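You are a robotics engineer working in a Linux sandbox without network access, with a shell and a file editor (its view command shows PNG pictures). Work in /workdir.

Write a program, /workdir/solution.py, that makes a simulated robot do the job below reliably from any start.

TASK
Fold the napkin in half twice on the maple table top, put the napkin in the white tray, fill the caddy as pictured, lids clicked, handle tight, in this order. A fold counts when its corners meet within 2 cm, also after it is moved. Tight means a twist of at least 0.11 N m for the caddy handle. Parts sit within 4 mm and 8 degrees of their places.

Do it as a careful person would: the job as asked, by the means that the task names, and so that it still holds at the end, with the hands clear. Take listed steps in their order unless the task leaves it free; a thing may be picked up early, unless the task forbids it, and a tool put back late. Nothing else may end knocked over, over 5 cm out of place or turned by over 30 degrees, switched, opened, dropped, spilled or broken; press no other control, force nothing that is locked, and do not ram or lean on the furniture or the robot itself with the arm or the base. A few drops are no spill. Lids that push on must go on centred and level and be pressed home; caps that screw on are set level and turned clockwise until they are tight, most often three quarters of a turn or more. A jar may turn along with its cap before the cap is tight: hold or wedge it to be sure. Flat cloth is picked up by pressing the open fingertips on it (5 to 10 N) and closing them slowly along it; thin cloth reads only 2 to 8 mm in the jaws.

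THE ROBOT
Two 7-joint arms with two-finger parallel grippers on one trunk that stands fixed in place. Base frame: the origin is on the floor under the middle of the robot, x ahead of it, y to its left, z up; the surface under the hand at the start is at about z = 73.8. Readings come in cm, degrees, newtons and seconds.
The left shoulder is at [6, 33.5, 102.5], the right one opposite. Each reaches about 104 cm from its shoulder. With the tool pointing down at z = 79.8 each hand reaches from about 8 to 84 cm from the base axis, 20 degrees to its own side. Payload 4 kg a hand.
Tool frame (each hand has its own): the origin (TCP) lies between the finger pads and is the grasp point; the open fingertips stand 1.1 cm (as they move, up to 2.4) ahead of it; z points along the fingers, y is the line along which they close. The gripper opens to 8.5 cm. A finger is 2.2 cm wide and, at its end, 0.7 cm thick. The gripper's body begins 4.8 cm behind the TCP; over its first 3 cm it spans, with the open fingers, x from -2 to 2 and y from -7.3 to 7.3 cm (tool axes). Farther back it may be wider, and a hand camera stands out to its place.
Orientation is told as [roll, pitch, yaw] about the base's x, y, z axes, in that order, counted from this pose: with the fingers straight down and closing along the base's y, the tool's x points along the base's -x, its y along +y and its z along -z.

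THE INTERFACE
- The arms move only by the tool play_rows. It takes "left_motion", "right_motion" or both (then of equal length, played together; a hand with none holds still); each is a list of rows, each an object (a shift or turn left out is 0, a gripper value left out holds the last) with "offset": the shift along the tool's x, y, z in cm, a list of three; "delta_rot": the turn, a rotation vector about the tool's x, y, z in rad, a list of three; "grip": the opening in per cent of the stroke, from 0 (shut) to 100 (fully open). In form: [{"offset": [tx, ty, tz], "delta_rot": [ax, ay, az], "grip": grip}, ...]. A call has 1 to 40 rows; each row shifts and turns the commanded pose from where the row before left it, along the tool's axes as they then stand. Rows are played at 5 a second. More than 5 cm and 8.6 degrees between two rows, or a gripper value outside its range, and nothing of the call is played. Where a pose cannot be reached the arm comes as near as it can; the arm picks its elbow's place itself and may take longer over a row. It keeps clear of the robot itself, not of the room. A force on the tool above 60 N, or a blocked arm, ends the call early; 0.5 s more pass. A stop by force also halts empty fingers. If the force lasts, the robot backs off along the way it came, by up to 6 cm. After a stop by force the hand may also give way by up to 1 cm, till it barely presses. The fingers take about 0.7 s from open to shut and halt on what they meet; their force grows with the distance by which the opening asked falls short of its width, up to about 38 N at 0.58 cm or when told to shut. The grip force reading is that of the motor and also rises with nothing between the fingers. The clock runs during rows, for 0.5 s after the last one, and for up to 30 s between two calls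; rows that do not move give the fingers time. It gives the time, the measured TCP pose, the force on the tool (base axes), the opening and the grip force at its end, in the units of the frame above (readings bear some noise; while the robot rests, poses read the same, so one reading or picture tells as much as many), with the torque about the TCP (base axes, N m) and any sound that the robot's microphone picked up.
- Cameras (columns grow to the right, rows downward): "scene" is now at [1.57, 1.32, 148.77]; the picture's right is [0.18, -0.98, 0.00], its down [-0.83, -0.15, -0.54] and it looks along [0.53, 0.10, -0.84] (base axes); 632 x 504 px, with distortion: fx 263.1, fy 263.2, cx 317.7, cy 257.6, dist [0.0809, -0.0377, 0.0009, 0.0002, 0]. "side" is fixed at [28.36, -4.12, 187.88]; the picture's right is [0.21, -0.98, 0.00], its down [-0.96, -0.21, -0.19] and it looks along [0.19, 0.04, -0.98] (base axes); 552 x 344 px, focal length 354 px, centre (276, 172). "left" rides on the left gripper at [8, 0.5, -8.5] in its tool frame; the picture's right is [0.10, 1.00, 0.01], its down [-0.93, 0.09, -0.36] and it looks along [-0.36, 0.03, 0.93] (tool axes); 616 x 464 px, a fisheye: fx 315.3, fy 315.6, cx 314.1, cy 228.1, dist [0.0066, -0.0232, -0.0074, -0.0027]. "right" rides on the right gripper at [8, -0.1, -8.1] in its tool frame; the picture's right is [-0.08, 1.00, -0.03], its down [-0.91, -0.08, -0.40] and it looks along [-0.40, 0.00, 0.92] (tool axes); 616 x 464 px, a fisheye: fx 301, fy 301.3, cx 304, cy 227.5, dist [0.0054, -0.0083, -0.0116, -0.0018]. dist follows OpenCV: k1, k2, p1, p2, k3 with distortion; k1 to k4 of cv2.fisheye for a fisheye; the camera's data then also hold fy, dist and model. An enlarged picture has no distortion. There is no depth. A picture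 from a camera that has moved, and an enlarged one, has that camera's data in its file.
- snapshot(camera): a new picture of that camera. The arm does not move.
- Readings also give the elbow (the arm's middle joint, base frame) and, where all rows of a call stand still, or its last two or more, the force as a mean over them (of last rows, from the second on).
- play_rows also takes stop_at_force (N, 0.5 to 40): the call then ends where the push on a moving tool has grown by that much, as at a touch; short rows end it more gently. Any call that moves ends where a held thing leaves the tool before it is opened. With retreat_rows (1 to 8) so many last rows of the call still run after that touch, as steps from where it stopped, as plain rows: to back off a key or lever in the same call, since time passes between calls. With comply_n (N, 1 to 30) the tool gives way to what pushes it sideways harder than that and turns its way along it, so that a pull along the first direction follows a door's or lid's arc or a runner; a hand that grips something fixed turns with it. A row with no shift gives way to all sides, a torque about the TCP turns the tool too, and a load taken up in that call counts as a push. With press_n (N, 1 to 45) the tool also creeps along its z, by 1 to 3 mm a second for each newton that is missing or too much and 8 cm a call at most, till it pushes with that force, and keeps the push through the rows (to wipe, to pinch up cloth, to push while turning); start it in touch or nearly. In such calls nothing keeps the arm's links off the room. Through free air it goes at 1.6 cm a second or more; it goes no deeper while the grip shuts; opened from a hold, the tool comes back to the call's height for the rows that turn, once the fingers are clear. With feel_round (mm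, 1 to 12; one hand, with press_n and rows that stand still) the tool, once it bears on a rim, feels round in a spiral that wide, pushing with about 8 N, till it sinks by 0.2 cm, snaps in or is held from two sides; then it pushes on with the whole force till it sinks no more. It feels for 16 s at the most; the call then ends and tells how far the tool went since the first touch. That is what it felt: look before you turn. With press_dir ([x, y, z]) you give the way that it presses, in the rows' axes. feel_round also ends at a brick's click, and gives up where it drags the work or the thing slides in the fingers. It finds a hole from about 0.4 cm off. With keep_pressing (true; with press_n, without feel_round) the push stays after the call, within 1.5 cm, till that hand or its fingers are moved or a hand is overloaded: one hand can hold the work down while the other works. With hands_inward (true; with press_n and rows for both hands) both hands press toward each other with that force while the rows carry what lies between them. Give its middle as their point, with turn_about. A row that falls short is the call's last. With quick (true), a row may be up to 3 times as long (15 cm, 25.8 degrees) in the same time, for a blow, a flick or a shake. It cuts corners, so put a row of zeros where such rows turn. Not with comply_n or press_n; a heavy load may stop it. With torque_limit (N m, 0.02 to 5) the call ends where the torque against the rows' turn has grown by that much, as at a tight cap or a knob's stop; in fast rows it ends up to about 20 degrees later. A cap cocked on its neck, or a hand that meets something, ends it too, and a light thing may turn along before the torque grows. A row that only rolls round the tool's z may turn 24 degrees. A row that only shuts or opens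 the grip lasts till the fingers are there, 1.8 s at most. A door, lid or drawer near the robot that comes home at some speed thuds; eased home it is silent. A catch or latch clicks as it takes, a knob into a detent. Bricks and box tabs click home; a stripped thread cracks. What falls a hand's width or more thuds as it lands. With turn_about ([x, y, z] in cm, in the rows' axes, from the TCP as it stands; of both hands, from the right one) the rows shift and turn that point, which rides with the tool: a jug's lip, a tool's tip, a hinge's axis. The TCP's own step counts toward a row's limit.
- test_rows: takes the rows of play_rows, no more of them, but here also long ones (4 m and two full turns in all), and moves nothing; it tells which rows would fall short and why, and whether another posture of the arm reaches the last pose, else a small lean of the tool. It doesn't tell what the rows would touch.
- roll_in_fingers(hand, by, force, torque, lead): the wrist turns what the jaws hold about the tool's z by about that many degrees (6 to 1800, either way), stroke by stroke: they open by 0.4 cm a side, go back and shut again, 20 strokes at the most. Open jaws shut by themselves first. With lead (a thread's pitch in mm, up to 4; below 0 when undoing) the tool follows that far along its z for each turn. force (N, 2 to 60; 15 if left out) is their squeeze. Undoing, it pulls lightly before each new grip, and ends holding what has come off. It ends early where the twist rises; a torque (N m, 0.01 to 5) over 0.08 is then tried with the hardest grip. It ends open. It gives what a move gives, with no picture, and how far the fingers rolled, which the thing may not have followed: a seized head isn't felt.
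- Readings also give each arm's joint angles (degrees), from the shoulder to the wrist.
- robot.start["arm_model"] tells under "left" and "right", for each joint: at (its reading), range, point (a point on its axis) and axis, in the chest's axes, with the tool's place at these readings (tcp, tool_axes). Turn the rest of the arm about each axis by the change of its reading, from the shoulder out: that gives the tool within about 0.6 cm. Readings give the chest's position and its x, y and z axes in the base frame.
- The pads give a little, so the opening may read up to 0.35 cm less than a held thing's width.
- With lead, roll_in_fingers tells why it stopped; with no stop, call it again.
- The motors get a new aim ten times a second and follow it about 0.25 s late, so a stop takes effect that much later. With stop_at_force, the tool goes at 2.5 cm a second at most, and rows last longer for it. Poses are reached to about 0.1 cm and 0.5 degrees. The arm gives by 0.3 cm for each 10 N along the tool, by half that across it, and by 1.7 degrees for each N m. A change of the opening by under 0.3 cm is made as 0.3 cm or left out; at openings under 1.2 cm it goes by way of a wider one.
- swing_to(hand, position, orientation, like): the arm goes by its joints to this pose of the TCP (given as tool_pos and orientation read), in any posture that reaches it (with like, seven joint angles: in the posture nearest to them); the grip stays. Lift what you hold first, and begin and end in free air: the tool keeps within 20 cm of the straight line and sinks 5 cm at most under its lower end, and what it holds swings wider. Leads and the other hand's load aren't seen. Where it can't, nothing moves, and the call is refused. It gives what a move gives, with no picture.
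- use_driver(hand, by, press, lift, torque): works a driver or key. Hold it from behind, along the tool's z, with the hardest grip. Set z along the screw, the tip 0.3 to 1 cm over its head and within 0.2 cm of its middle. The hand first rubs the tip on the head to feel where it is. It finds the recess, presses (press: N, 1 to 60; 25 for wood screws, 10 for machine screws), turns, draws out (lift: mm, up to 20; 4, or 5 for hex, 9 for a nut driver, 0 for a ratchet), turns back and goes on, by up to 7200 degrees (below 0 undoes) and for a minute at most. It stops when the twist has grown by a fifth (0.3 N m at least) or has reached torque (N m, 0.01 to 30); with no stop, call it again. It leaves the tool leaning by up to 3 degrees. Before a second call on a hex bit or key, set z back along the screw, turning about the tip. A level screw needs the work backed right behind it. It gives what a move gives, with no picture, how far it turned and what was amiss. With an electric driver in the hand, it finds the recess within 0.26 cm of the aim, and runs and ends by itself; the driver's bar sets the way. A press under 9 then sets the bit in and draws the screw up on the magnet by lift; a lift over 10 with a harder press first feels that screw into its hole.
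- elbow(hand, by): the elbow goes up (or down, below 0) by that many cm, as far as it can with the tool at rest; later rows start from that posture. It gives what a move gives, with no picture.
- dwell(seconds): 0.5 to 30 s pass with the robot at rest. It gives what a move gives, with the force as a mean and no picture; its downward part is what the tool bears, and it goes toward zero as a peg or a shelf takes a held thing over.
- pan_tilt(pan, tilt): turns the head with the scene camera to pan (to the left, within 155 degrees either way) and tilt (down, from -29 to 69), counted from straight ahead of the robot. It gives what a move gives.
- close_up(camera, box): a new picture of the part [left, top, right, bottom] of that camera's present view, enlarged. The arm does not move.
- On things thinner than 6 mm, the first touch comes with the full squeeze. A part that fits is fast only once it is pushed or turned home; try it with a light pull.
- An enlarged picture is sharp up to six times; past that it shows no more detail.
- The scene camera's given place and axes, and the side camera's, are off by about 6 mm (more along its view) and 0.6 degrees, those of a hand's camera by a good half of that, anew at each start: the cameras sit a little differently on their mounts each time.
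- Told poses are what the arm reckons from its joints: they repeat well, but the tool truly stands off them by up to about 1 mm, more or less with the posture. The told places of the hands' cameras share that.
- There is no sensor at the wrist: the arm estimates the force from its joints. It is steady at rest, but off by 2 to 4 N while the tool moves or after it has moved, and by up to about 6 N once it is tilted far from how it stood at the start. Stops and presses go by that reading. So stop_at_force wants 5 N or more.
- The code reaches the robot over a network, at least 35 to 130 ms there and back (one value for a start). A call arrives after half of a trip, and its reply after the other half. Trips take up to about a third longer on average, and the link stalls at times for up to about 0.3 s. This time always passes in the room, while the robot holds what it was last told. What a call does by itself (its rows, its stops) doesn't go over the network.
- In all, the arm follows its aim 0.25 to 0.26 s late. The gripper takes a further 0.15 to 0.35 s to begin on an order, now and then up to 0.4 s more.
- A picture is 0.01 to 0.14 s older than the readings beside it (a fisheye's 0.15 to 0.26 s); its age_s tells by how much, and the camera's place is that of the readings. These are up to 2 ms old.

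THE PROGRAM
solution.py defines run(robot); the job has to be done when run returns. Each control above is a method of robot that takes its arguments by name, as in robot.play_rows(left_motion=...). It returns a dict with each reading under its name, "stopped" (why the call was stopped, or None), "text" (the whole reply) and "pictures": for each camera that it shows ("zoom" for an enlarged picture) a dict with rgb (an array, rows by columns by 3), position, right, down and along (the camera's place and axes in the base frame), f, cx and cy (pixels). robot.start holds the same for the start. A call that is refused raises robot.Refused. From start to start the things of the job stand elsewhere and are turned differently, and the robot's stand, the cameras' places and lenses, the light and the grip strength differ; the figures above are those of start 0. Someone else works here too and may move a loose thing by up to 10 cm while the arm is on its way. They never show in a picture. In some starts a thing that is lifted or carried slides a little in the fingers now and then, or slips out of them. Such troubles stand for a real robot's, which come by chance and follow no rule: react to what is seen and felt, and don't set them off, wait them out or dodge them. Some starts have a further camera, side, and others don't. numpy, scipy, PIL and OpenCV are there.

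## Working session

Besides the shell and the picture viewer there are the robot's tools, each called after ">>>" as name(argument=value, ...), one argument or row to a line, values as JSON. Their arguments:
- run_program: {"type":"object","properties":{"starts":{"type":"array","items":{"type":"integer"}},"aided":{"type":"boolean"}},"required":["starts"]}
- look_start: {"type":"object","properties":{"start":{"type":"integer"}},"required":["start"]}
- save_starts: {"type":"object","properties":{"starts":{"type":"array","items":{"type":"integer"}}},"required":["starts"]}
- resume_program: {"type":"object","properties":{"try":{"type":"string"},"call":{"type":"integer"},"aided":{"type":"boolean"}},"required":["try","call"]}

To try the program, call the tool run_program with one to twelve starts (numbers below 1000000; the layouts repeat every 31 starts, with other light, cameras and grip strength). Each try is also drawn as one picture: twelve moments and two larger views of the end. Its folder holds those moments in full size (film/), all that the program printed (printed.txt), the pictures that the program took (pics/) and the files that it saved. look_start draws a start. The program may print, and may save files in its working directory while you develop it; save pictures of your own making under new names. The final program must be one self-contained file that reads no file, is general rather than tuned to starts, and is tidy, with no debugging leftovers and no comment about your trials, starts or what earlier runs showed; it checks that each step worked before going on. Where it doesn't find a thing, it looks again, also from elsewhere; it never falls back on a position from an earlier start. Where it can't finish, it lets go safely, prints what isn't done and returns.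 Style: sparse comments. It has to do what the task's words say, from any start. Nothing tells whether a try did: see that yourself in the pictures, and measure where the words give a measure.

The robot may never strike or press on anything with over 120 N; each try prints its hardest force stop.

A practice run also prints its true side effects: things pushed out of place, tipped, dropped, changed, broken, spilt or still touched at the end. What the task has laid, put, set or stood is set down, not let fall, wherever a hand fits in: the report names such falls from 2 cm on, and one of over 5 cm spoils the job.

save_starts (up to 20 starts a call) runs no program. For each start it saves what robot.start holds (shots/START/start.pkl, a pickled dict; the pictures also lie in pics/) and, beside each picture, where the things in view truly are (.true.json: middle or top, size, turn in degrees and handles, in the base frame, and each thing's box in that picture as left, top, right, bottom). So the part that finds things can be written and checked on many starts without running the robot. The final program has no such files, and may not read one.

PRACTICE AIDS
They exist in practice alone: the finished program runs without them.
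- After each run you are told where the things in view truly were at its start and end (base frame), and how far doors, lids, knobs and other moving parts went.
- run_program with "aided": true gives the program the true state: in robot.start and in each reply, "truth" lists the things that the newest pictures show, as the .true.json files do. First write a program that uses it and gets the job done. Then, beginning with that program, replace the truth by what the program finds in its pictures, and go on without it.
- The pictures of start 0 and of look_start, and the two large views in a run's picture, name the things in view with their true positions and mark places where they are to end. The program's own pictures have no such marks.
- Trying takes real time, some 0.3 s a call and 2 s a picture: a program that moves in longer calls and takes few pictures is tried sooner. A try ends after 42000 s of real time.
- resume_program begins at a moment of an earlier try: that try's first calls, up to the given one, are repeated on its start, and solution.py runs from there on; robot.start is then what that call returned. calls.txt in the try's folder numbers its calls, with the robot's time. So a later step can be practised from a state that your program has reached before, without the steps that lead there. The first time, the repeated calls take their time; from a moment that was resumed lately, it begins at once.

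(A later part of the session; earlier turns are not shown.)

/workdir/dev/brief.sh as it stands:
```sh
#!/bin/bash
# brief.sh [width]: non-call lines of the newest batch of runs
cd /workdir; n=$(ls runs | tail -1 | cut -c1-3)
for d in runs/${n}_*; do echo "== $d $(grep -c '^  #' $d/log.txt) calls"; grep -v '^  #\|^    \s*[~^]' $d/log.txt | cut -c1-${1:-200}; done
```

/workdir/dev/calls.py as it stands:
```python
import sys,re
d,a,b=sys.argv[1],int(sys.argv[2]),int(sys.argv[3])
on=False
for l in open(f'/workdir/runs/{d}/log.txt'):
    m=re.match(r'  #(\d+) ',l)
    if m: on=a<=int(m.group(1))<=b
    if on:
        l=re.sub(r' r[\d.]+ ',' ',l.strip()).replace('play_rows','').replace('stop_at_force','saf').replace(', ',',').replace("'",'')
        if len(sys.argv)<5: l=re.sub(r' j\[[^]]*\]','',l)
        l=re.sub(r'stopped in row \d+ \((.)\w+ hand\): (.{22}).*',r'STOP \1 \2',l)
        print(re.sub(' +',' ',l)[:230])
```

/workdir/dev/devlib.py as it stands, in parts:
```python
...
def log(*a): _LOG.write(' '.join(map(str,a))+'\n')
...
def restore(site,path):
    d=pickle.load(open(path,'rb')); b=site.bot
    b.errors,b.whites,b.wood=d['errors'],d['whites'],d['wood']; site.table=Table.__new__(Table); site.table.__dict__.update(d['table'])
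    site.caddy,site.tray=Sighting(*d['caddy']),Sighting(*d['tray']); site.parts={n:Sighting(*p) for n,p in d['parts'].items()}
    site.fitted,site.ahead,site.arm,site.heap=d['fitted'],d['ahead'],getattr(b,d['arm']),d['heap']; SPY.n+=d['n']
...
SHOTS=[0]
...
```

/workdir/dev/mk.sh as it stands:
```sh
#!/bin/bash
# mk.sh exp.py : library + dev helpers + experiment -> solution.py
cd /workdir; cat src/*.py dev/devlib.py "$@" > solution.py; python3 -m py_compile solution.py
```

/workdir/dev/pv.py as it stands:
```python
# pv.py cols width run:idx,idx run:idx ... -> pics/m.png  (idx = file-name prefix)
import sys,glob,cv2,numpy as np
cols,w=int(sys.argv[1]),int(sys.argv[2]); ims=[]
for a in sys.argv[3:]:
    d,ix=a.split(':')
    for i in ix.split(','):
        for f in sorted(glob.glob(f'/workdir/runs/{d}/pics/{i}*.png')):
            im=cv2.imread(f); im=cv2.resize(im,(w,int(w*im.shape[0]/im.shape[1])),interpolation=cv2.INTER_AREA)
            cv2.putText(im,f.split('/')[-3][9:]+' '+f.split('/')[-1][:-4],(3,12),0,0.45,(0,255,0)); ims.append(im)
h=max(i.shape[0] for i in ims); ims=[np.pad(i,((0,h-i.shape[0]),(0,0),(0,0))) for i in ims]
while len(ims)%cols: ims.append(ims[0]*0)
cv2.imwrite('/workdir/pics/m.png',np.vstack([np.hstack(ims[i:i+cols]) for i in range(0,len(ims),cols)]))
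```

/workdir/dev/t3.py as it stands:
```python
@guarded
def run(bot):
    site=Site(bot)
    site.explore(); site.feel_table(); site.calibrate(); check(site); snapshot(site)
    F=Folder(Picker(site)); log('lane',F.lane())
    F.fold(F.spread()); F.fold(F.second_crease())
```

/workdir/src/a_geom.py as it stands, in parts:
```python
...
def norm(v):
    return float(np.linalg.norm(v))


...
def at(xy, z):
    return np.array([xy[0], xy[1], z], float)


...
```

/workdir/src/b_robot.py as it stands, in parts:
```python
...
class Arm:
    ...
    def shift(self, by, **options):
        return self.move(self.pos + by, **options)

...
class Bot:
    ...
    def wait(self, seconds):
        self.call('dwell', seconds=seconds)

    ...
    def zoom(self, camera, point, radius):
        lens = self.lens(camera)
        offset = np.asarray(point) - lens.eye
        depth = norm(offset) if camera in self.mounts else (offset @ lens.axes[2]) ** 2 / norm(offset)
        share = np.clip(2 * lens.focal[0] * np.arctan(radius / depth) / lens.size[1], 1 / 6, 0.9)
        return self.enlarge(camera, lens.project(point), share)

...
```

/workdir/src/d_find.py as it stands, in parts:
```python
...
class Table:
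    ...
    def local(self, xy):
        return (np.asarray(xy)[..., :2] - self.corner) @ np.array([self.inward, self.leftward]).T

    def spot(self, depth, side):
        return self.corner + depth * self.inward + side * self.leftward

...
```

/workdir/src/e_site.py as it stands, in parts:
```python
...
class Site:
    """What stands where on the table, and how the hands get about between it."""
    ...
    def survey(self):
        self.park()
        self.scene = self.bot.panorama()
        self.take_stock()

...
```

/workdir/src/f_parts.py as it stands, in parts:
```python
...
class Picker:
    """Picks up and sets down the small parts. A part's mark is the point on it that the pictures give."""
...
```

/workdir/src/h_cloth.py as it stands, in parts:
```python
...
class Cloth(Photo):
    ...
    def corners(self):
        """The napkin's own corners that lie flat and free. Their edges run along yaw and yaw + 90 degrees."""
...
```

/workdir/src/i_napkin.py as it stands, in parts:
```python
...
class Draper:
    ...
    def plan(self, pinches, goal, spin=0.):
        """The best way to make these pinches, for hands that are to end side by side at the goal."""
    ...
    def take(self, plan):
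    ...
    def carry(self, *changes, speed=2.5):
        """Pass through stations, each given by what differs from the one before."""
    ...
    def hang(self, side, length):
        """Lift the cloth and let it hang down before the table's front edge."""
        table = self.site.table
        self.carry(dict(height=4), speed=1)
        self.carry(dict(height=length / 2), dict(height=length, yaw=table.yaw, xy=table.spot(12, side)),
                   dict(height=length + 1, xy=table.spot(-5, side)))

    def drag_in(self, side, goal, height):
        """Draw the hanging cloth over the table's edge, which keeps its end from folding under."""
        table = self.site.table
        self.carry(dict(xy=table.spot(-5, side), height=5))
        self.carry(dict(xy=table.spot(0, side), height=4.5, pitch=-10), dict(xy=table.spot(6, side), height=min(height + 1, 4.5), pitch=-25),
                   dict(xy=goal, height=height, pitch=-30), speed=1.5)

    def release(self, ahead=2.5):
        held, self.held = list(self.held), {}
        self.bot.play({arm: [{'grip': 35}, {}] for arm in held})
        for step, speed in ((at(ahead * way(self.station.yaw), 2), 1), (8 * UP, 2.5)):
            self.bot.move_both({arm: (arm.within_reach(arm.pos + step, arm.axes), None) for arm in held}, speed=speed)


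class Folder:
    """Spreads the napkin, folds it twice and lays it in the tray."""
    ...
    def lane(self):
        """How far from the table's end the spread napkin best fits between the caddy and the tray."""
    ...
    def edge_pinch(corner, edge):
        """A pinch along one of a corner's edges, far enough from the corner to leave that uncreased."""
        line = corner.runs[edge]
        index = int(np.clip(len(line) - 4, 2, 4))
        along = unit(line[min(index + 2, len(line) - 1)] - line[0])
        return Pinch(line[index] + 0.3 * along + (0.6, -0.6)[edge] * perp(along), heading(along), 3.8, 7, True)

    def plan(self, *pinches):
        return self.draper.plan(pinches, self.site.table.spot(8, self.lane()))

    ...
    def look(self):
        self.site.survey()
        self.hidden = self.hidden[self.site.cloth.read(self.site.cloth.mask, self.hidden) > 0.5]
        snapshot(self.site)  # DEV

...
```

>>> run_program(
  starts=[0,2,25,22],
  aided=true,
)

```text
start 0: the program ran to its end; ended at 343 s after 161 calls; force stops 0; side effects: none; picture: runs/033_start0/film.png
truly, at the start (base frame, cm): napkin middle [58.8, 9.7, 75.5], its own corners [[51.7, 19.1, 73.9], [52.2, 12.8, 74.0], [70.7, -1.1, 73.8], [52.4, 11.7, 75.3]], 29% lying open; maple table top top [65.0, 47.8, 73.8], turned -85.0 degrees; tray top [54.9, 37.4, 74.2], turned -43.0 degrees; sprinkle caddy middle [66.1, -14.7, 75.6], turned 87.0 degrees; pink sprinkle shaker middle [48.4, -32.0, 76.8], turned -78.0 degrees; blue sprinkle shaker middle [49.6, 0.3, 76.8], turned 144.0 degrees; yellow sprinkle shaker middle [64.6, -24.9, 76.8], turned 72.0 degrees; purple sprinkle shaker middle [41.8, -23.1, 76.8], turned -140.0 degrees; pink shaker lid middle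 [55.4, -6.7, 74.5], turned -41.0 degrees; blue shaker lid middle [52.1, -25.4, 74.5], turned -132.0 degrees; yellow shaker lid middle [50.4, -17.3, 74.5], turned -33.0 degrees; purple shaker lid middle [74.0, -31.8, 74.5], turned -22.0 degrees; caddy handle middle [42.2, -31.2, 75.2], turned -63.0 degrees; white tray middle [54.9, 37.4, 74.8], turned -43.0 degrees
truly, at the end (base frame, cm): napkin middle [48.4, 4.1, 74.6], its own corners [[40.6, -1.0, 74.0], [43.0, -4.4, 74.4], [41.6, -6.0, 74.1], [44.2, -3.9, 73.8]], 26% lying open; maple table top top [65.0, 47.8, 73.8], turned -85.0 degrees; tray top [54.9, 37.4, 74.2], turned -43.0 degrees; sprinkle caddy middle [66.1, -14.7, 75.6], turned 87.0 degrees; pink sprinkle shaker middle [48.4, -32.0, 76.8], turned -78.0 degrees; blue sprinkle shaker middle [58.5, -29.9, 76.8], turned 114.0 degrees; yellow sprinkle shaker middle [64.6, -24.9, 76.8], turned 72.0 degrees; purple sprinkle shaker middle [41.8, -23.1, 76.8], turned -140.0 degrees; pink shaker lid middle [43.3, -16.3, 74.5], turned -31.0 degrees; blue shaker lid middle [52.1, -25.4, 74.5], turned -132.0 degrees; yellow shaker lid middle [50.4, -17.3, 74.5], turned -33.0 degrees; purple shaker lid middle [74.0, -31.8, 74.5], turned -22.0 degrees; caddy handle middle [42.2, -31.2, 75.2], turned -63.0 degrees; white pack middle [39.8, 54.5, 74.8], turned -83.0 degrees; pink pack middle [41.4, 66.6, 74.8], turned -83.0 degrees; blue pack middle [50.0, 59.4, 74.8], turned -77.0 degrees
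truly, parts that move: pink pretzel box left front ear turns from 90 (shut) to 0 (open) degrees: -0 at the start, -0 to -0 on the way, -0 at the end

start 2: the program ran to its end; ended at 358 s after 166 calls; force stops 0; side effects: none; picture: runs/033_start2/film.png
truly, at the start (base frame, cm): napkin middle [61.0, 0.1, 77.2], its own corners [[48.8, 4.3, 74.8], [56.3, 0.8, 74.8], [73.1, 1.4, 74.8], [55.2, 0.4, 80.4]], 21% lying open; maple table top top [68.7, 38.9, 74.8], turned -83.0 degrees; tray top [66.0, 29.1, 75.2], turned -122.0 degrees; sprinkle caddy middle [68.1, -23.0, 76.6], turned -84.0 degrees; pink sprinkle shaker middle [45.2, -22.7, 77.8], turned -102.0 degrees; blue sprinkle shaker middle [57.3, -37.1, 77.8], turned -180.0 degrees; yellow sprinkle shaker middle [72.4, -34.2, 77.8], turned -162.0 degrees; purple sprinkle shaker middle [53.8, -32.0, 77.8], turned 42.0 degrees; pink shaker lid middle [62.8, -41.1, 75.5], turned 45.0 degrees; blue shaker lid middle [51.3, -41.9, 75.5], turned -72.0 degrees; yellow shaker lid middle [79.3, -39.9, 75.5], turned -125.0 degrees; purple shaker lid middle [58.6, -12.7, 75.5], turned 17.0 degrees; caddy handle middle [77.9, -22.4, 76.2], turned 101.0 degrees; white tray middle [66.0, 29.1, 75.8], turned -122.0 degrees; white pack middle [45.2, 42.4, 75.8], turned -113.0 degrees
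truly, at the end (base frame, cm): napkin middle [63.6, 8.5, 76.0], its own corners [[71.1, 14.9, 77.2], [52.8, 9.3, 74.8], [66.5, -12.1, 74.8], [51.0, 12.5, 74.8]], 36% lying open; maple table top top [68.7, 38.9, 74.8], turned -83.0 degrees; tray top [66.0, 29.1, 75.2], turned -122.0 degrees; sprinkle caddy middle [68.1, -23.0, 76.6], turned -84.0 degrees; pink sprinkle shaker middle [45.2, -22.7, 77.8], turned -102.0 degrees; blue sprinkle shaker middle [57.3, -37.1, 77.8], turned -180.0 degrees; yellow sprinkle shaker middle [72.4, -34.2, 77.8], turned -162.0 degrees; purple sprinkle shaker middle [53.8, -32.0, 77.8], turned 42.0 degrees; pink shaker lid middle [62.8, -41.1, 75.5], turned 45.0 degrees; blue shaker lid middle [51.3, -41.9, 75.5], turned -72.0 degrees; yellow shaker lid middle [79.3, -39.9, 75.5], turned -125.0 degrees; purple shaker lid middle [55.5, -24.7, 75.5], turned 56.0 degrees; caddy handle middle [77.9, -22.4, 76.2], turned 101.0 degrees; pink pack middle [44.7, 57.2, 75.8], turned -81.0 degrees; white pack middle [45.2, 42.4, 75.8], turned -113.0 degrees; pink pretzel box left front ear middle [40.6, 70.8, 74.9], turned to -0.0 degrees (shut 90.0, open 0.0)
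truly, parts that move: pink pretzel box left front ear turns from 90 (shut) to 0 (open) degrees: -0 at the start, -0 to -0 on the way, -0 at the end

start 25: the program ran to its end; ended at 351 s after 173 calls; force stops 0; side effects: none; picture: runs/033_start25/film.png
truly, at the start (base frame, cm): napkin middle [69.4, 0.8, 76.4], its own corners [[61.2, 11.2, 76.5], [64.7, 2.5, 74.4], [81.5, -6.9, 74.4], [66.6, 1.4, 74.6]], 24% lying open; maple table top top [74.7, 38.1, 74.3], turned -88.0 degrees; tray top [57.7, 28.6, 74.7], turned -103.0 degrees; sprinkle caddy middle [69.8, -22.6, 76.1], turned -88.0 degrees; pink sprinkle shaker middle [58.1, -33.7, 77.3], turned 103.0 degrees; blue sprinkle shaker middle [74.8, -35.1, 77.3], turned -36.0 degrees; yellow sprinkle shaker middle [56.5, -19.1, 77.3], turned 103.0 degrees; purple sprinkle shaker middle [63.5, -42.0, 77.3], turned -84.0 degrees; pink shaker lid middle [54.5, -39.3, 75.0], turned 60.0 degrees; blue shaker lid middle [49.3, -6.8, 75.0], turned 97.0 degrees; yellow shaker lid middle [46.8, -27.5, 75.0], turned 123.0 degrees; purple shaker lid middle [46.4, -13.9, 75.0], turned 161.0 degrees; caddy handle middle [88.5, -41.1, 75.7], turned -16.0 degrees; white tray middle [57.7, 28.6, 75.3], turned -103.0 degrees; white pack middle [56.5, 47.1, 75.3], turned -110.0 degrees
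truly, at the end (base frame, cm): napkin middle [55.8, -0.5, 74.9], its own corners [[46.6, 3.2, 74.8], [51.7, -5.8, 74.4], [52.7, -16.0, 74.5], [47.4, -10.4, 74.4]], 35% lying open; maple table top top [74.7, 38.1, 74.3], turned -88.0 degrees; tray top [57.3, 28.7, 74.7], turned -104.0 degrees; sprinkle caddy middle [69.8, -22.6, 76.1], turned -88.0 degrees; pink sprinkle shaker middle [58.1, -33.7, 77.3], turned 103.0 degrees; blue sprinkle shaker middle [74.8, -35.1, 77.3], turned -36.0 degrees; yellow sprinkle shaker middle [50.1, -33.6, 77.3], turned 93.0 degrees; purple sprinkle shaker middle [63.5, -42.0, 77.3], turned -84.0 degrees; pink shaker lid middle [54.5, -39.3, 75.0], turned 60.0 degrees; blue shaker lid middle [54.8, -26.4, 75.0], turned 126.0 degrees; yellow shaker lid middle [46.8, -27.5, 75.0], turned 123.0 degrees; purple shaker lid middle [67.2, -35.0, 75.0], turned 171.0 degrees; caddy handle middle [88.5, -41.1, 75.7], turned -16.0 degrees; pink pack middle [52.1, 58.1, 75.3], turned -86.0 degrees; white pack middle [56.5, 47.1, 75.3], turned -110.0 degrees; pink pretzel box left front ear middle [49.0, 71.9, 74.4], turned to -0.0 degrees (shut 90.0, open 0.0)
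truly, parts that move: pink pretzel box left front ear turns from 90 (shut) to 0 (open) degrees: -0 at the start, -0 to -0 on the way, -0 at the end

start 22: the program ran to its end; ended at 376 s after 175 calls; force stops 0; side effects: none; picture: runs/033_start22/film.png
truly, at the start (base frame, cm): napkin middle [53.5, 55.5, 76.2], its own corners [[40.2, 59.1, 75.5], [48.0, 52.6, 74.1], [63.6, 58.4, 74.1], [53.5, 52.3, 79.5]], 19% lying open; maple table top top [30.8, 85.3, 74.0], turned -43.0 degrees; tray top [33.9, 77.5, 74.4], turned -31.0 degrees; sprinkle caddy middle [75.0, 35.0, 75.8], turned 18.0 degrees; pink sprinkle shaker middle [61.9, 29.0, 77.0], turned 169.0 degrees; blue sprinkle shaker middle [63.4, 13.0, 77.0], turned 124.0 degrees; yellow sprinkle shaker middle [66.4, 19.2, 77.0], turned -73.0 degrees; purple sprinkle shaker middle [79.8, 21.7, 77.0], turned 9.0 degrees; pink shaker lid middle [58.0, 21.4, 74.7], turned -133.0 degrees; blue shaker lid middle [89.2, 31.9, 74.7], turned 30.0 degrees; yellow shaker lid middle [53.6, 40.4, 74.7], turned 14.0 degrees; purple shaker lid middle [44.7, 37.8, 74.7], turned -176.0 degrees; caddy handle middle [74.0, 13.7, 75.4], turned -34.0 degrees; white tray middle [33.9, 77.5, 75.0], turned -31.0 degrees; caddy leaflet middle [80.7, 64.5, 87.3], turned -50.0 degrees
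truly, at the end (base frame, cm): napkin middle [46.4, 58.2, 75.1], its own corners [[64.0, 48.2, 74.2], [40.8, 48.0, 74.1], [37.0, 69.8, 74.5], [35.0, 51.5, 74.3]], 36% lying open; maple table top top [30.8, 85.3, 74.0], turned -43.0 degrees; tray top [33.9, 77.5, 74.4], turned -31.0 degrees; sprinkle caddy middle [75.0, 35.0, 75.8], turned 18.0 degrees; pink sprinkle shaker middle [61.9, 29.0, 77.0], turned 169.0 degrees; blue sprinkle shaker middle [63.4, 13.0, 77.0], turned 124.0 degrees; yellow sprinkle shaker middle [66.4, 19.2, 77.0], turned -73.0 degrees; purple sprinkle shaker middle [79.8, 21.7, 77.0], turned 9.0 degrees; pink shaker lid middle [58.0, 21.4, 74.7], turned -133.0 degrees; blue shaker lid middle [89.2, 31.9, 74.7], turned 30.0 degrees; yellow shaker lid middle [67.5, 25.2, 74.7], turned -77.0 degrees; purple shaker lid middle [72.4, 22.0, 74.7], turned -136.0 degrees; caddy handle middle [74.0, 13.7, 75.4], turned -34.0 degrees; white pack middle [2.9, 75.9, 75.0], turned -94.0 degrees; pink pack middle [0.6, 83.8, 75.0], turned -41.0 degrees; blue pack middle [18.4, 88.6, 75.0], turned -72.0 degrees
```

```bash
cd /workdir && dev/brief.sh
```

```text
== runs/033_start0 161 calls
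calib [-0.09  0.04 -0.03 -0.31  0.16 -0.28  0.35  0.3   0.04 -0.51  0.42  0.06] rms 0.3850066853799903 [12, 10, 7, 10, 9]
CHECK z -0.04 9 [0.1  0.04 0.18 0.17 0.11 0.03 0.13 0.11 0.05]
NAP 0 call 23 18.6,56.5,0.1 18.5,50.2,0.2 35.7,34.6,0.0 18.6,49.1,1.5 open 0.29 near [ 6.3  1.7 22.4  1.7] spread 27.7 box 27.4 15.7
lane 43.45027372621165
strays {'blue shaker': 0, 'pink lid': 2}
strays {'pink lid': 2}
corners 316 [(array([35.7, 34.6]), 0.85, 'P', [11, 17])]
options [(-1, 12, False), (-2, 12, False), (13, 4, False), (13, 4, False)]
pinched 12 [('left', 0.29), ('right', 0.17)]
stretched 27.5 [ 0.1 -1.8  0. ]
NAP 1 call 69 30.8,59.5,1.4 30.5,54.2,0.1 35.7,33.1,0.0 17.2,49.8,0.0 open 0.31 near [ 5.5  5.5 21.7 14.1] spread 26.8 box 26.9 22.9
corners 360 [(array([16.9, 49.9]), 0.82, 'M', [27, 19])]
options [(12, 13, False), (9, 10, False), (134, 131, False), (135, 133, False)]
pinched 10 [('left', 0.2), ('right', 0.23)]
stretched 24.7 [ 0.4 -4.4  0.6]
NAP 2 call 93 8.8,54.6,0.0 18.6,26.5,0.0 32.7,29.2,0.0 31.3,55.1,0.1 open 0.59 near [22.6 14.3 14.3 22.6] spread 34.9 box 29.1 28.4
corners 666 [(array([ 9. , 54.4]), 0.84, 'P', [31, 28]), (array([18.9, 26.2]), 0.79, 'M', [15, 31])]
options [(-73, 1, True), (-27, 9, False), (-27, 9, False), (-31, 4, False), (-31, 4, False), (35, 69, False), (-32, 2, False), (67, 85, False), (-18, 0, False)]
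pinched 1 [('left', 0.2), ('right', 0.2)]
stretched 20.1 [-2.4 -4.3  0.3]
NAP 3 call 117 34.0,56.6,0.3 34.4,31.5,0.1 12.1,24.7,0.4 7.9,56.5,0.0 open 0.75 near [25.  23.3 23.3 26.1] spread 38.7 box 32.2 30.1
creases [20, 29]
pinched 17 [('left', 0.2), ('right', 0.2)]
NAP 4 call 139 6.7,58.5,0.0 4.2,56.8,0.8 5.0,25.3,0.0 5.0,26.5,0.1 open 0.47 near [3.1 3.1 1.2 1.2] spread 33.2 box 33.0 19.6
pinched 51 [('left', 1.28), ('right', 0.29)]
carried [(0.9, 0), (0.6, 0)]
NAP 5 call 161 5.7,37.5,0.2 7.8,33.9,0.6 6.2,32.4,0.3 9.0,34.3,0.0 open 0.26 near [4.2 1.4 2.1 1.4] spread 5.1 box 18.7 18.5
== runs/033_start2 166 calls
calib [ 0.15  0.41 -0.93 -0.24 -0.19 -0.25  0.07  0.39  0.35 -0.11 -0.08  0.38] rms 0.11079738596711651 [11, 9, 8, 10, 7]
CHECK z -0.01 9 [0.08 0.08 0.05 0.08 0.03 0.1  0.05 0.12 0.08]
NAP 0 call 23 10.7,51.6,0.0 17.8,47.2,0.0 34.5,45.9,0.0 16.6,47.0,5.6 open 0.21 near [ 8.3  5.7 16.8  5.7] spread 24.5 box 29.2 12.4
lane 45.280831830425115
strays {'purple lid': 1}
corners 244 [(array([34.3, 45.9]), 0.89, 'P', [6, 9])]
options [(36, 17, False), (11, 8, False), (70, 16, False), (45, 6, False)]
pinched 8 [('left', 0.37), ('right', 0.15)]
carried [(0.5, 1), (0.8, 1)]
stretched 41.8 [ 0.7 -2.1 -0.3]
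NAP 1 call 58 32.1,70.2,1.7 7.0,61.3,1.5 27.3,40.1,0.1 5.6,58.0,0.2 open 0.37 near [26.6  3.9 28.1  3.9] spread 30.5 box 30.7 25.9
corners 404 [(array([27.2, 39.9]), 0.84, 'P', [5, 30])]
options [(32, 3, False), (8, 2, False), (35, 2, False), (11, 1, False)]
pinched 2 [('left', 0.71), ('right', 0.19)]
PRINT the fingers do not hold the napkin
NAP 2 call 79 26.4,67.9,1.0 17.2,41.5,1.2 34.6,43.1,2.5 19.7,38.4,0.4 open 0.32 near [26.2  4.  15.8  4. ] spread 30.3 box 26.9 23.6
corners 371 []
options []
pinched 13 [('right', 0.65)]
NAP 3 call 101 4.7,51.8,1.1 11.3,48.7,0.6 26.4,51.4,4.3 13.6,48.1,0.2 open 0.27 near [ 7.3  2.5 13.8  2.5] spread 21.9 box 31.1 16.1
corners 305 []
options []
pinched 0 [('left', 0.25)]
NAP 4 call 123 29.0,58.8,0.0 15.7,52.0,0.7 0.8,46.8,0.1 17.7,48.3,0.4 open 0.35 near [14.9  4.3 15.8  4.3] spread 30.6 box 38.2 14.8
corners 376 [(array([ 1.1, 46.7]), 0.71, 'P', [19, 4])]
options [(-68, 4, False), (-33, 7, False), (-41, 12, False), (-8, 13, False)]
pinched 4 [('left', 0.87), ('right', 0.19)]
carried [(0.7, 1), (0.5, 0)]
stretched 35.3 [ 1.1 -2.4  0.2]
NAP 5 call 147 34.2,59.2,3.2 15.5,56.4,0.0 28.0,32.2,0.0 14.4,61.3,0.0 open 0.37 near [19.2  5.1 27.2  5.1] spread 32.1 box 31.9 22.4
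corners 397 [(array([14.5, 61.2]), 0.91, 'M', [33, 14]), (array([28. , 32.1]), 0.84, 'P', [6, 33])]
options [(-72, 2, True), (-34, 3, False), (-34, 3, False), (116, 122, False), (145, 151, False), (75, 122, False), (57, 121, False), (-5, 38, False), (-23, 36, False)]
pinched 2 [('left', 0.0), ('right', 0.19)]
PRINT the fingers do not hold the napkin
NAP 6 call 166 34.1,59.6,2.4 15.3,56.1,0.0 26.4,33.3,0.0 13.8,59.5,0.0 open 0.36 near [19.3  3.7 25.4  3.7] spread 29.1 box 30.3 21.8
Traceback (most recent call last):
  File "solution.py", line 1998, in run
    try: f(dev_bot(robot))
  File "solution.py", line 2024, in run
    F.fold(F.spread()); F.fold(F.second_crease())
  File "solution.py", line 1923, in spread
    raise Trouble('the napkin does not come to lie flat')
<run_path>.Trouble: the napkin does not come to lie flat

== runs/033_start22 175 calls
calib [ 0.11  0.06 -0.13  0.44  0.08 -0.54 -0.   -0.13  0.18  0.19 -0.06  0.23] rms 0.2956711691812841 [12, 10, 7, 11, 7]
CHECK z 0.03 9 [0.07 0.09 0.06 0.05 0.1  0.1  0.08 0.12 0.09]
NAP 0 call 23 21.9,58.9,1.5 22.5,48.8,0.1 37.5,41.4,0.1 26.1,44.5,5.5 open 0.19 near [10.2  7.7 13.   7.7] spread 23.5 box 25.6 13.4
lane 44.578710016600645
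strays {'purple lid': 0, 'yellow lid': 0}
strays {'yellow lid': 0}
corners 226 []
options []
pinched 1 [('left', 0.65)]
NAP 1 call 67 36.1,59.0,0.1 28.5,45.7,0.1 6.2,41.9,0.3 18.1,54.5,0.1 open 0.35 near [15.3 13.6 17.3 13.6] spread 34.4 box 40.7 15.0
corners 390 [(array([ 6.4, 42. ]), 0.87, 'P', [15, 5])]
options [(-72, 30, False), (-61, 17, False), (-10, 32, False), (1, 19, False)]
pinched 30 [('left', 0.0), ('right', 0.21)]
PRINT the fingers do not hold the napkin
NAP 2 call 86 36.1,59.0,0.1 28.5,45.7,0.1 8.0,41.3,0.9 18.1,54.5,0.1 open 0.34 near [15.4 13.6 16.6 13.6] spread 33.2 box 39.5 15.0
corners 381 [(array([ 8.1, 41. ]), 0.87, 'P', [13, 5])]
options [(103, 192, False), (-44, 21, False), (158, 192, False), (5, 16, False)]
pinched 21 [('left', 0.0), ('right', 0.6)]
PRINT the fingers do not hold the napkin
NAP 3 call 105 36.5,58.9,0.1 28.5,45.7,0.1 7.7,43.2,0.1 18.2,54.5,0.1 open 0.34 near [15.5 13.6 15.4 13.6] spread 32.8 box 39.0 15.0
corners 381 [(array([ 7.5, 42.7]), 0.7, 'P', [14, 5])]
options [(-42, 38, False), (-35, 20, False), (-1, 36, False), (5, 18, False)]
pinched 38 [('left', 0.13), ('right', 0.21)]
carried [(0.7, 0), (0.8, 1)]
carried [(19.2, 4), (16.2, 22)]
stretched 39.5 [ 1.4 -2.9 -2.9]
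carried [(16.5, 5), (16.8, 13)]
carried [(17.0, 4), (18.2, 13)]
NAP 4 call 129 8.5,67.3,0.1 -0.8,54.4,-13.4 9.0,32.3,0.1 -0.4,54.8,-5.2 open 0.39 near [16.3  8.2 24.9  8.2] spread 35.0 box 38.0 16.0
corners 409 []
options []
pinched 1 [('left', 0.23)]
NAP 5 call 151 -1.4,45.6,0.2 16.0,40.0,0.2 34.3,51.7,0.1 18.3,46.4,0.1 open 0.41 near [18.3  6.8 16.9  6.8] spread 36.2 box 39.0 17.9
corners 436 [(array([15.9, 39.9]), 0.91, 'M', [20, 10]), (array([-1.4, 45.5]), 0.9, 'P', [8, 11])]
options [(3, 69, True), (762, 755, False), (30, 23, False), (779, 755, False), (48, 23, False), (-49, 19, False), (-52, 15, False), (-38, 15, False), (-41, 12, False)]
pinched 15 [('left', 0.29), ('right', 0.21)]
stretched 38.9 [ 3.3 -3.3 -3. ]
NAP 6 call 175 30.3,34.1,0.2 14.3,50.8,0.1 27.5,68.5,0.5 12.8,57.5,0.3 open 0.36 near [23.2  6.8 18.4  6.8] spread 34.6 box 37.1 20.6
Traceback (most recent call last):
  File "solution.py", line 1998, in run
    try: f(dev_bot(robot))
  File "solution.py", line 2024, in run
    F.fold(F.spread()); F.fold(F.second_crease())
  File "solution.py", line 1923, in spread
    raise Trouble('the napkin does not come to lie flat')
<run_path>.Trouble: the napkin does not come to lie flat

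== runs/033_start25 173 calls
calib [-0.11 -0.34  0.91 -0.12  0.35 -0.07 -0.03  0.07  0.02  0.31  0.39  0.16] rms 0.16505184079681787 [12, 9, 10, 12, 9]
CHECK z 0.03 9 [0.02 0.09 0.1  0.07 0.09 0.06 0.13 0.05 0.05]
NAP 0 call 23 19.8,57.3,2.2 23.0,48.5,0.1 39.4,38.4,0.1 24.9,47.3,0.3 open 0.24 near [ 9.6  2.2 17.1  2.2] spread 27.3 box 27.1 16.0
lane 46.19510717918969
strays {'yellow shaker': 0, 'blue lid': 0, 'purple lid': 0}
strays {'yellow shaker': 0, 'blue lid': 0}
strays {'blue lid': 0}
corners 290 [(array([39.3, 38.4]), 0.88, 'P', [7, 10])]
options [(15, 11, False), (23, 27, False), (80, 13, False), (87, 28, False)]
pinched 11 [('left', 0.77), ('right', 0.24)]
carried [(0.6, 0), (0.8, 1)]
stretched 32.2 [-0.7 -0.8 -1.6]
NAP 1 call 80 30.4,64.8,0.3 26.5,60.2,0.8 32.1,41.6,0.1 12.1,55.1,0.1 open 0.31 near [ 6.1  6.1 19.4 15.3] spread 24.2 box 25.4 25.2
corners 351 [(array([30.9, 64.9]), 0.72, 'P', [4, 5])]
options [(18, 8, False), (12, 10, False), (61, 2, False), (55, 5, False)]
pinched 10 [('left', 0.2), ('right', 0.24)]
carried [(0.7, 0), (0.4, 0)]
stretched 41.5 [-0.5 -4.1  0.4]
NAP 2 call 105 27.0,68.2,1.2 4.2,51.1,-0.0 29.7,43.3,0.1 1.1,53.1,0.2 open 0.36 near [25.   3.7 25.   3.7] spread 30.2 box 27.8 23.6
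corners 374 [(array([ 0.8, 53. ]), 0.88, 'M', [33, 28])]
options [(-62, 7, False), (-65, 4, False), (56, 69, False), (62, 74, False)]
pinched 4 [('left', 0.2), ('right', 0.2)]
stretched 31.2 [-0.3 -1.3  0. ]
NAP 3 call 129 7.2,66.1,0.8 9.7,34.0,0.3 33.1,34.3,0.1 28.9,64.5,0.3 open 0.74 near [21.8 23.3 23.3 21.8] spread 41.0 box 32.2 30.4
creases [40]
pinched 10 [('left', 0.15), ('right', 0.2)]
NAP 4 call 151 14.1,64.1,0.1 8.8,32.3,0.6 -0.1,27.8,0.1 -2.4,60.0,-1.3 open 0.65 near [17. 10. 10. 17.] spread 39.0 box 36.1 23.0
pinched 32 [('left', 0.4), ('right', 0.24)]
carried [(1.0, 0), (0.5, 0)]
NAP 5 call 173 4.9,49.9,0.5 9.7,40.7,0.1 10.3,30.5,0.2 5.2,36.3,0.1 open 0.35 near [10.4  6.3  7.7  6.3] spread 20.1 box 27.1 17.9
```

```bash
cd /workdir && python3 dev/pv.py 4 440 033_start0:901,902,903,904,905 033_start25:901,902,903,904 033_start2:901,905 033_start22:901
```

```text
(no output)
```

View /workdir/pics/m.png

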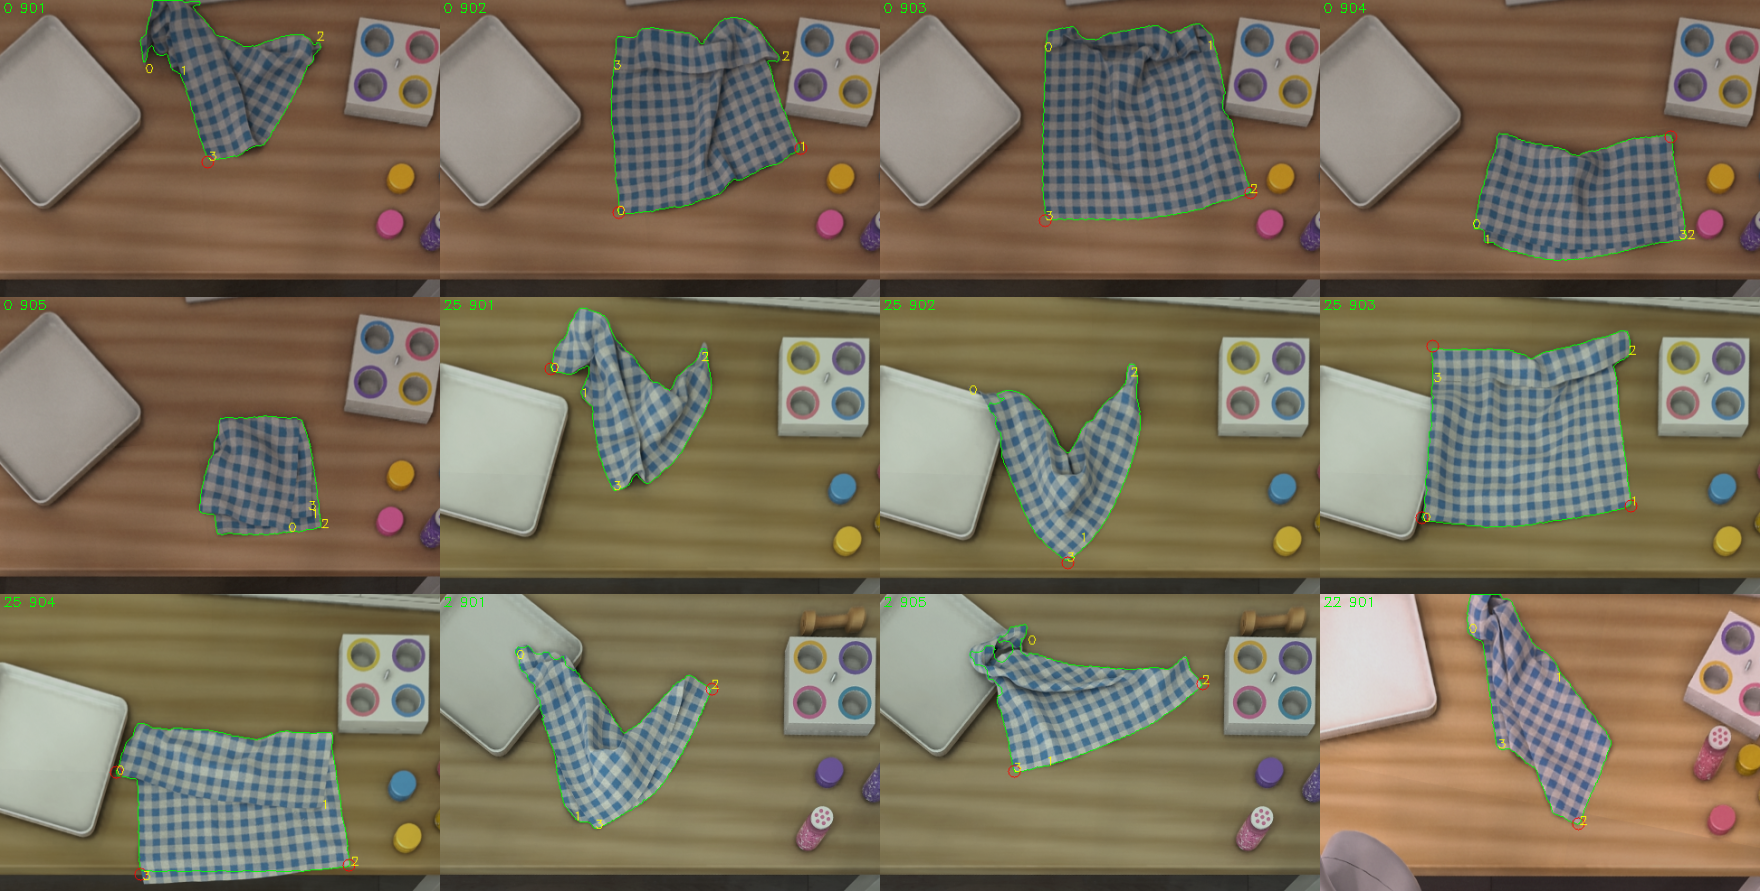

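```bash
cd /workdir && python3 dev/calls.py 033_start22 68 73; python3 dev/calls.py 033_start22 110 116 j;  python3 dev/calls.py 033_start2 148 152; grep -h "stop_at_force': 5" runs/033_*/log.txt | cut -c1-250 | sed 's/ j\[[^]]*\]//; s/play_rows.*L \[/[/' | head -12; python3 dev/pv.py 4 440 033_start22:902,904,905 033_start2:902,903,904,906
```

```text
#68 t142.3 L [53.0,73.64,84.8] [0.1,-0.1,-119.4] F[0.2,0.0,-1.1] g5.95
#69 t147.3 R [48.29,35.01,85.52] [0.1,45.1,-66.2] F[-2.0,1.7,2.5] g3.85
#70 t148.5 L [55.17,71.73,81.78] [-0.3,0.0,-119.7] F[0.6,-1.6,-1.7] g5.95 R [46.09,37.06,82.24] [0.0,45.0,-66.3] F[-0.9,2.7,2.3] g3.85
#71 t149.7 L [55.32,71.75,76.41] [-0.3,0.0,-119.8] F[0.7,0.3,-0.9] g5.95 R [46.25,37.04,77.07] [0.0,45.1,-65.7] F[-1.6,3.1,0.0] g3.85
#72 {press_n: 7} t153.1 L [55.21,72.07,76.38] [-0.1,0.1,-119.6] F[-3.0,0.6,6.9] g0.0 R [47.4,39.3,76.51] [0.6,45.5,-65.7] F[-4.2,1.3,11.3] g0.21
pinched 30 [(left,0.0),(right,0.21)]
PRINT the fingers do not hold the napkin
#73 t157.0 L [5.57,67.91,106.25] [0.2,0.0,-89.7] F[-0.7,-1.8,-2.3] g0.0
#110 {press_n: 7} t233.9 L [54.84,71.67,76.38] [0.0,-0.1,82.4] F[-0.2,-1.5,6.6] g0.13 j[-59,69,-51,63,51,69,108] R [47.48,40.54,76.36] [0.4,50.3,-67.0] F[-3.7,-1.4,7.9] g0.21 j[42,88,-26,18,-25,59,84]
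pinched 38 [(left,0.13),(right,0.21)]
#111 t235.7 L [54.84,71.55,79.71] [0.1,0.1,82.4] F[0.0,-0.7,-1.0] g0.13 j[-58,66,-52,62,49,72,109] R [47.47,40.46,78.82] [2.1,48.7,-65.7] F[-2.2,1.4,0.0] g0.21 j[42,84,-25,22,-24,58,83]
carried [(0.7,0),(0.8,1)]
#112 t241.2 L [31.43,56.6,109.2] [-0.2,-0.3,140.2] F[0.2,-0.3,-1.9] g0.13 j[-94,11,-61,92,10,83,72] R [52.07,32.72,107.94] [42.8,3.1,9.3] F[-1.3,0.8,1.0] g0.16 j[41,68,-28,1,-8,88,140]
carried [(19.2,4),(16.2,22)]
#113 {saf: 5} t246.2 L [24.26,63.31,109.22] [-0.2,-0.2,140.2] F[1.4,-2.9,-2.9] g0.13 j[-106,11,-57,91,10,83,88] STOP l the force on the tool 
stretched 39.5 [ 1.4 -2.9 -2.9]
#114 t250.4 L [16.1,46.17,81.15] [27.9,-3.6,143.6] F[-0.2,-0.7,-2.3] g0.13 j[-80,39,-41,130,27,52,52] R [39.24,23.74,80.7] [21.5,34.3,9.2] F[-2.1,1.8,2.1] g0.21 j[36,76,-29,34,-9,85,137]
#115 t253.6 L [26.65,57.45,80.52] [25.1,-3.6,143.6] F[-0.5,0.1,-2.0] g0.13 j[-73,48,-38,104,27,66,57] R [48.43,33.93,80.18] [36.2,13.5,15.6] F[-0.4,2.3,0.5] g0.21 j[44,88,-30,2,-7,83,149]
carried [(16.5,5),(16.8,13)]
#116 t254.4 L [27.26,58.2,80.38] [25.4,-3.7,143.7] F[-0.6,-0.2,-2.0] g0.13 j[-73,49,-38,102,27,67,57] R [48.6,34.18,80.15] [36.4,12.9,15.6] F[-1.6,1.5,1.3] g0.21 j[44,88,-30,1,-7,83,149]
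carried [(17.0,4),(18.2,13)]
#148 t333.1 L [53.1,13.25,86.07] [0.0,-0.2,-163.0] F[0.2,-1.3,-0.3] g3.81
#149 t336.7 R [65.59,-12.67,86.06] [0.4,0.2,-132.4] F[0.1,-0.5,-0.5] g3.81
#150 t337.9 L [53.35,10.28,82.99] [0.2,0.3,-162.9] F[0.4,1.3,-0.2] g3.81 R [65.41,-9.73,83.03] [0.0,-0.1,-132.5] F[0.1,-1.5,-0.3] g3.81
#151 t339.3 L [53.25,10.36,77.47] [-0.1,0.0,-162.9] F[0.0,0.5,1.7] g3.81 R [65.27,-9.79,77.51] [0.0,-0.1,-132.5] F[0.3,0.4,0.5] g3.81
#152 {press_n: 7} t347.1 L [54.0,8.62,77.33] [0.0,0.1,-162.9] F[0.6,2.7,7.5] g0.0 R [64.11,-8.55,77.27] [-0.1,0.2,-132.5] F[0.0,-2.5,4.7] g0.19
pinched 2 [(left,0.0),(right,0.19)]
PRINT the fingers do not hold the napkin
  #53 [27.96, 20.34, 111.1] [0.1, 0.2, 138.3] F[0.1, -1.8, 0.0] g0.29 stopped in row 11 (left hand): the force on the tool changed by as much as was asked; the commanded pos
  #77 [28.1, 17.23, 111.1] [-0.4, 0.1, 79.1] F[0.4, -4.4, 0.6] g0.2 stopped in row 15 (left hand): the force on the tool changed by as much as was asked; the commanded pose 
  #101 [28.55, 13.05, 111.02] [0.5, 0.7, 167.9] F[-2.4, -4.3, 0.3] g0.2 stopped in row 8 (left hand): the force on the tool changed by as much as was asked; the commanded po
  #42 [30.47, 26.54, 112.27] [0.7, 0.5, 127.5] F[0.7, -2.1, -0.3] g0.37 
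  #131 [31.01, 19.97, 112.14] [0.0, 5.5, -122.1] F[1.1, -2.4, 0.2] g0.31 stopped in row 12 (left hand): the force on the tool changed by as much as was asked; the commanded p
  #113 [24.26, 63.31, 109.22] [-0.2, -0.2, 140.2] F[1.4, -2.9, -2.9] g0.13 stopped in row 22 (left hand): the force on the tool changed by as much as was asked; the comman
  #159 [11.78, 48.85, 111.37] [-0.3, -0.1, 160.3] F[3.3, -3.3, -3.0] g0.23 stopped in row 17 (left hand): the force on the tool changed by as much as was asked; the com
  #64 [36.12, 19.92, 111.65] [0.4, 0.5, 103.3] F[-0.7, -0.8, -1.6] g0.4 stopped in row 34 (left hand): the force on the tool changed by as much as was asked; the commanded pose
  #88 [35.78, 28.68, 111.69] [-0.2, 0.1, 89.5] F[-0.1, -2.4, -1.1] g0.2 
  #89 [35.76, 29.2, 111.69] [-0.2, 0.2, 89.5] F[-0.5, -4.1, 0.4] g0.2 
  #113 [35.82, 19.22, 111.76] [-0.2, 0.5, 82.0] F[-0.3, -1.3, 0.0] g0.2 stopped in row 12 (left hand): the force on the tool changed by as much as was asked; the commanded pos
```

View /workdir/pics/m.png

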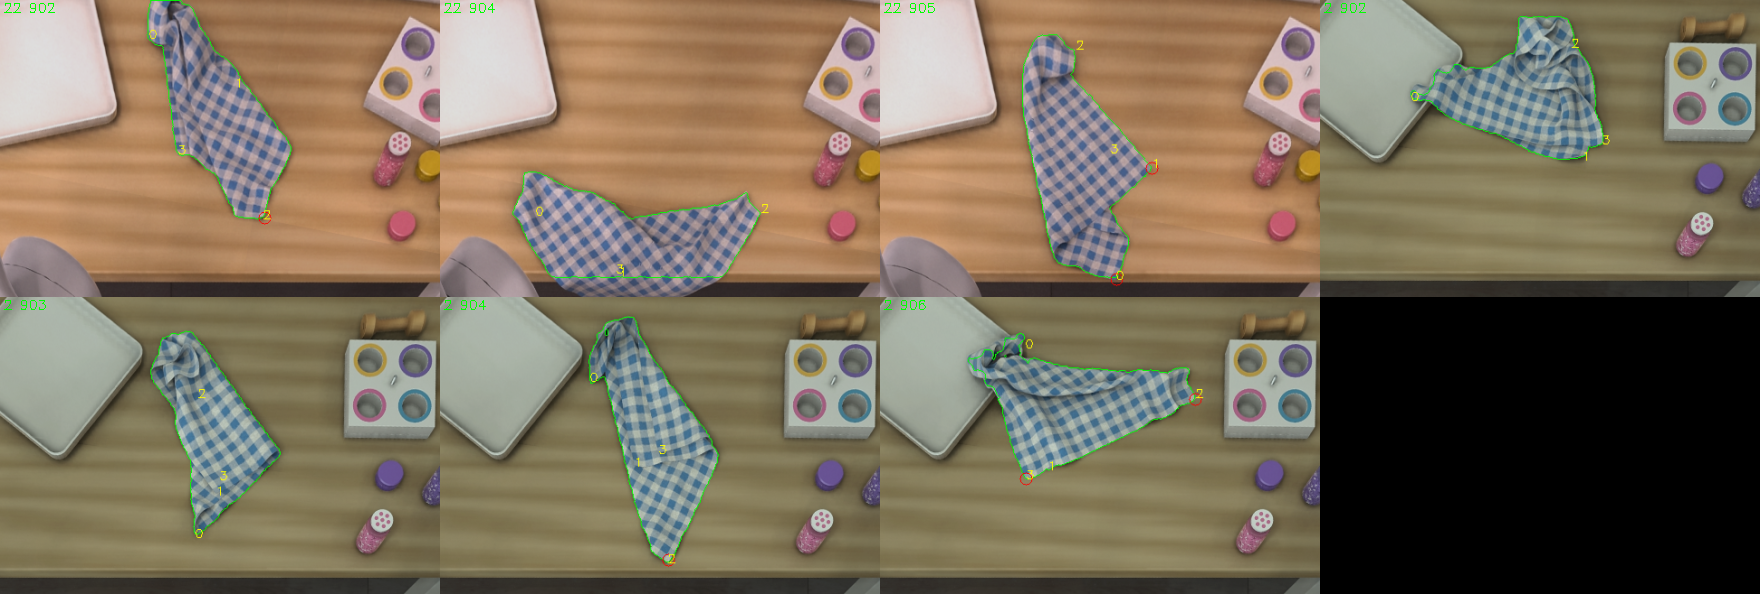

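```bash
cd /workdir
cat >> dev/devlib.py <<'E'
def resumed(bot,run,tag):
    site=Site(bot); restore(site,f'/workdir/runs/{run}/state_{tag}.pkl'); site.survey(); SHOTS[0]=10*(tag//10+1)
    return site,Folder(Picker(site))
E
cat > dev/t4.py <<'E'
@guarded
def run(bot):
    site,F=resumed(bot,'033_start0',3); D=F.draper; tb=site.table; L,R=bot.arms; lane=F.lane()
    cs=sorted(site.cloth.corners(),key=lambda c:-tb.local(c.xy)[1])
    D.take(F.plan(F.edge_pinch(cs[0],0),F.edge_pinch(cs[1],1))); log('span',D.station.span)
    D.carry(dict(height=3,span=D.station.span-1.5),speed=1)
    D.hang(lane,33); bot.wait(1); f0=R.force; g0=L.force
    for i in range(16):
        L.shift(at(tb.leftward,0)*0.3); T=(R.force-f0)[:2]@tb.leftward
        log('span %.2f T %.1f L %.1f'%(norm(L.tip-R.tip),T,-(L.force-g0)[:2]@tb.leftward),L.gap,R.gap)
        if T>5: break
    for i in range(6):
        L.shift(at(tb.leftward,0)*-0.2); T=(R.force-f0)[:2]@tb.leftward
        log('span %.2f T %.1f'%(norm(L.tip-R.tip),T))
        if T<1.5: break
    D.station=D.station._replace(span=norm(L.tip-R.tip),xy=(L.tip+R.tip)[:2]/2)
    D.drag_in(lane,tb.spot(32,lane),5); bot.look('left'); bot.look('right'); bot.zoom('side',at(tb.spot(20,lane),tb.z),22)
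    D.release(1); F.look()
E
dev/mk.sh dev/t4.py
```

```text
(no output)
```

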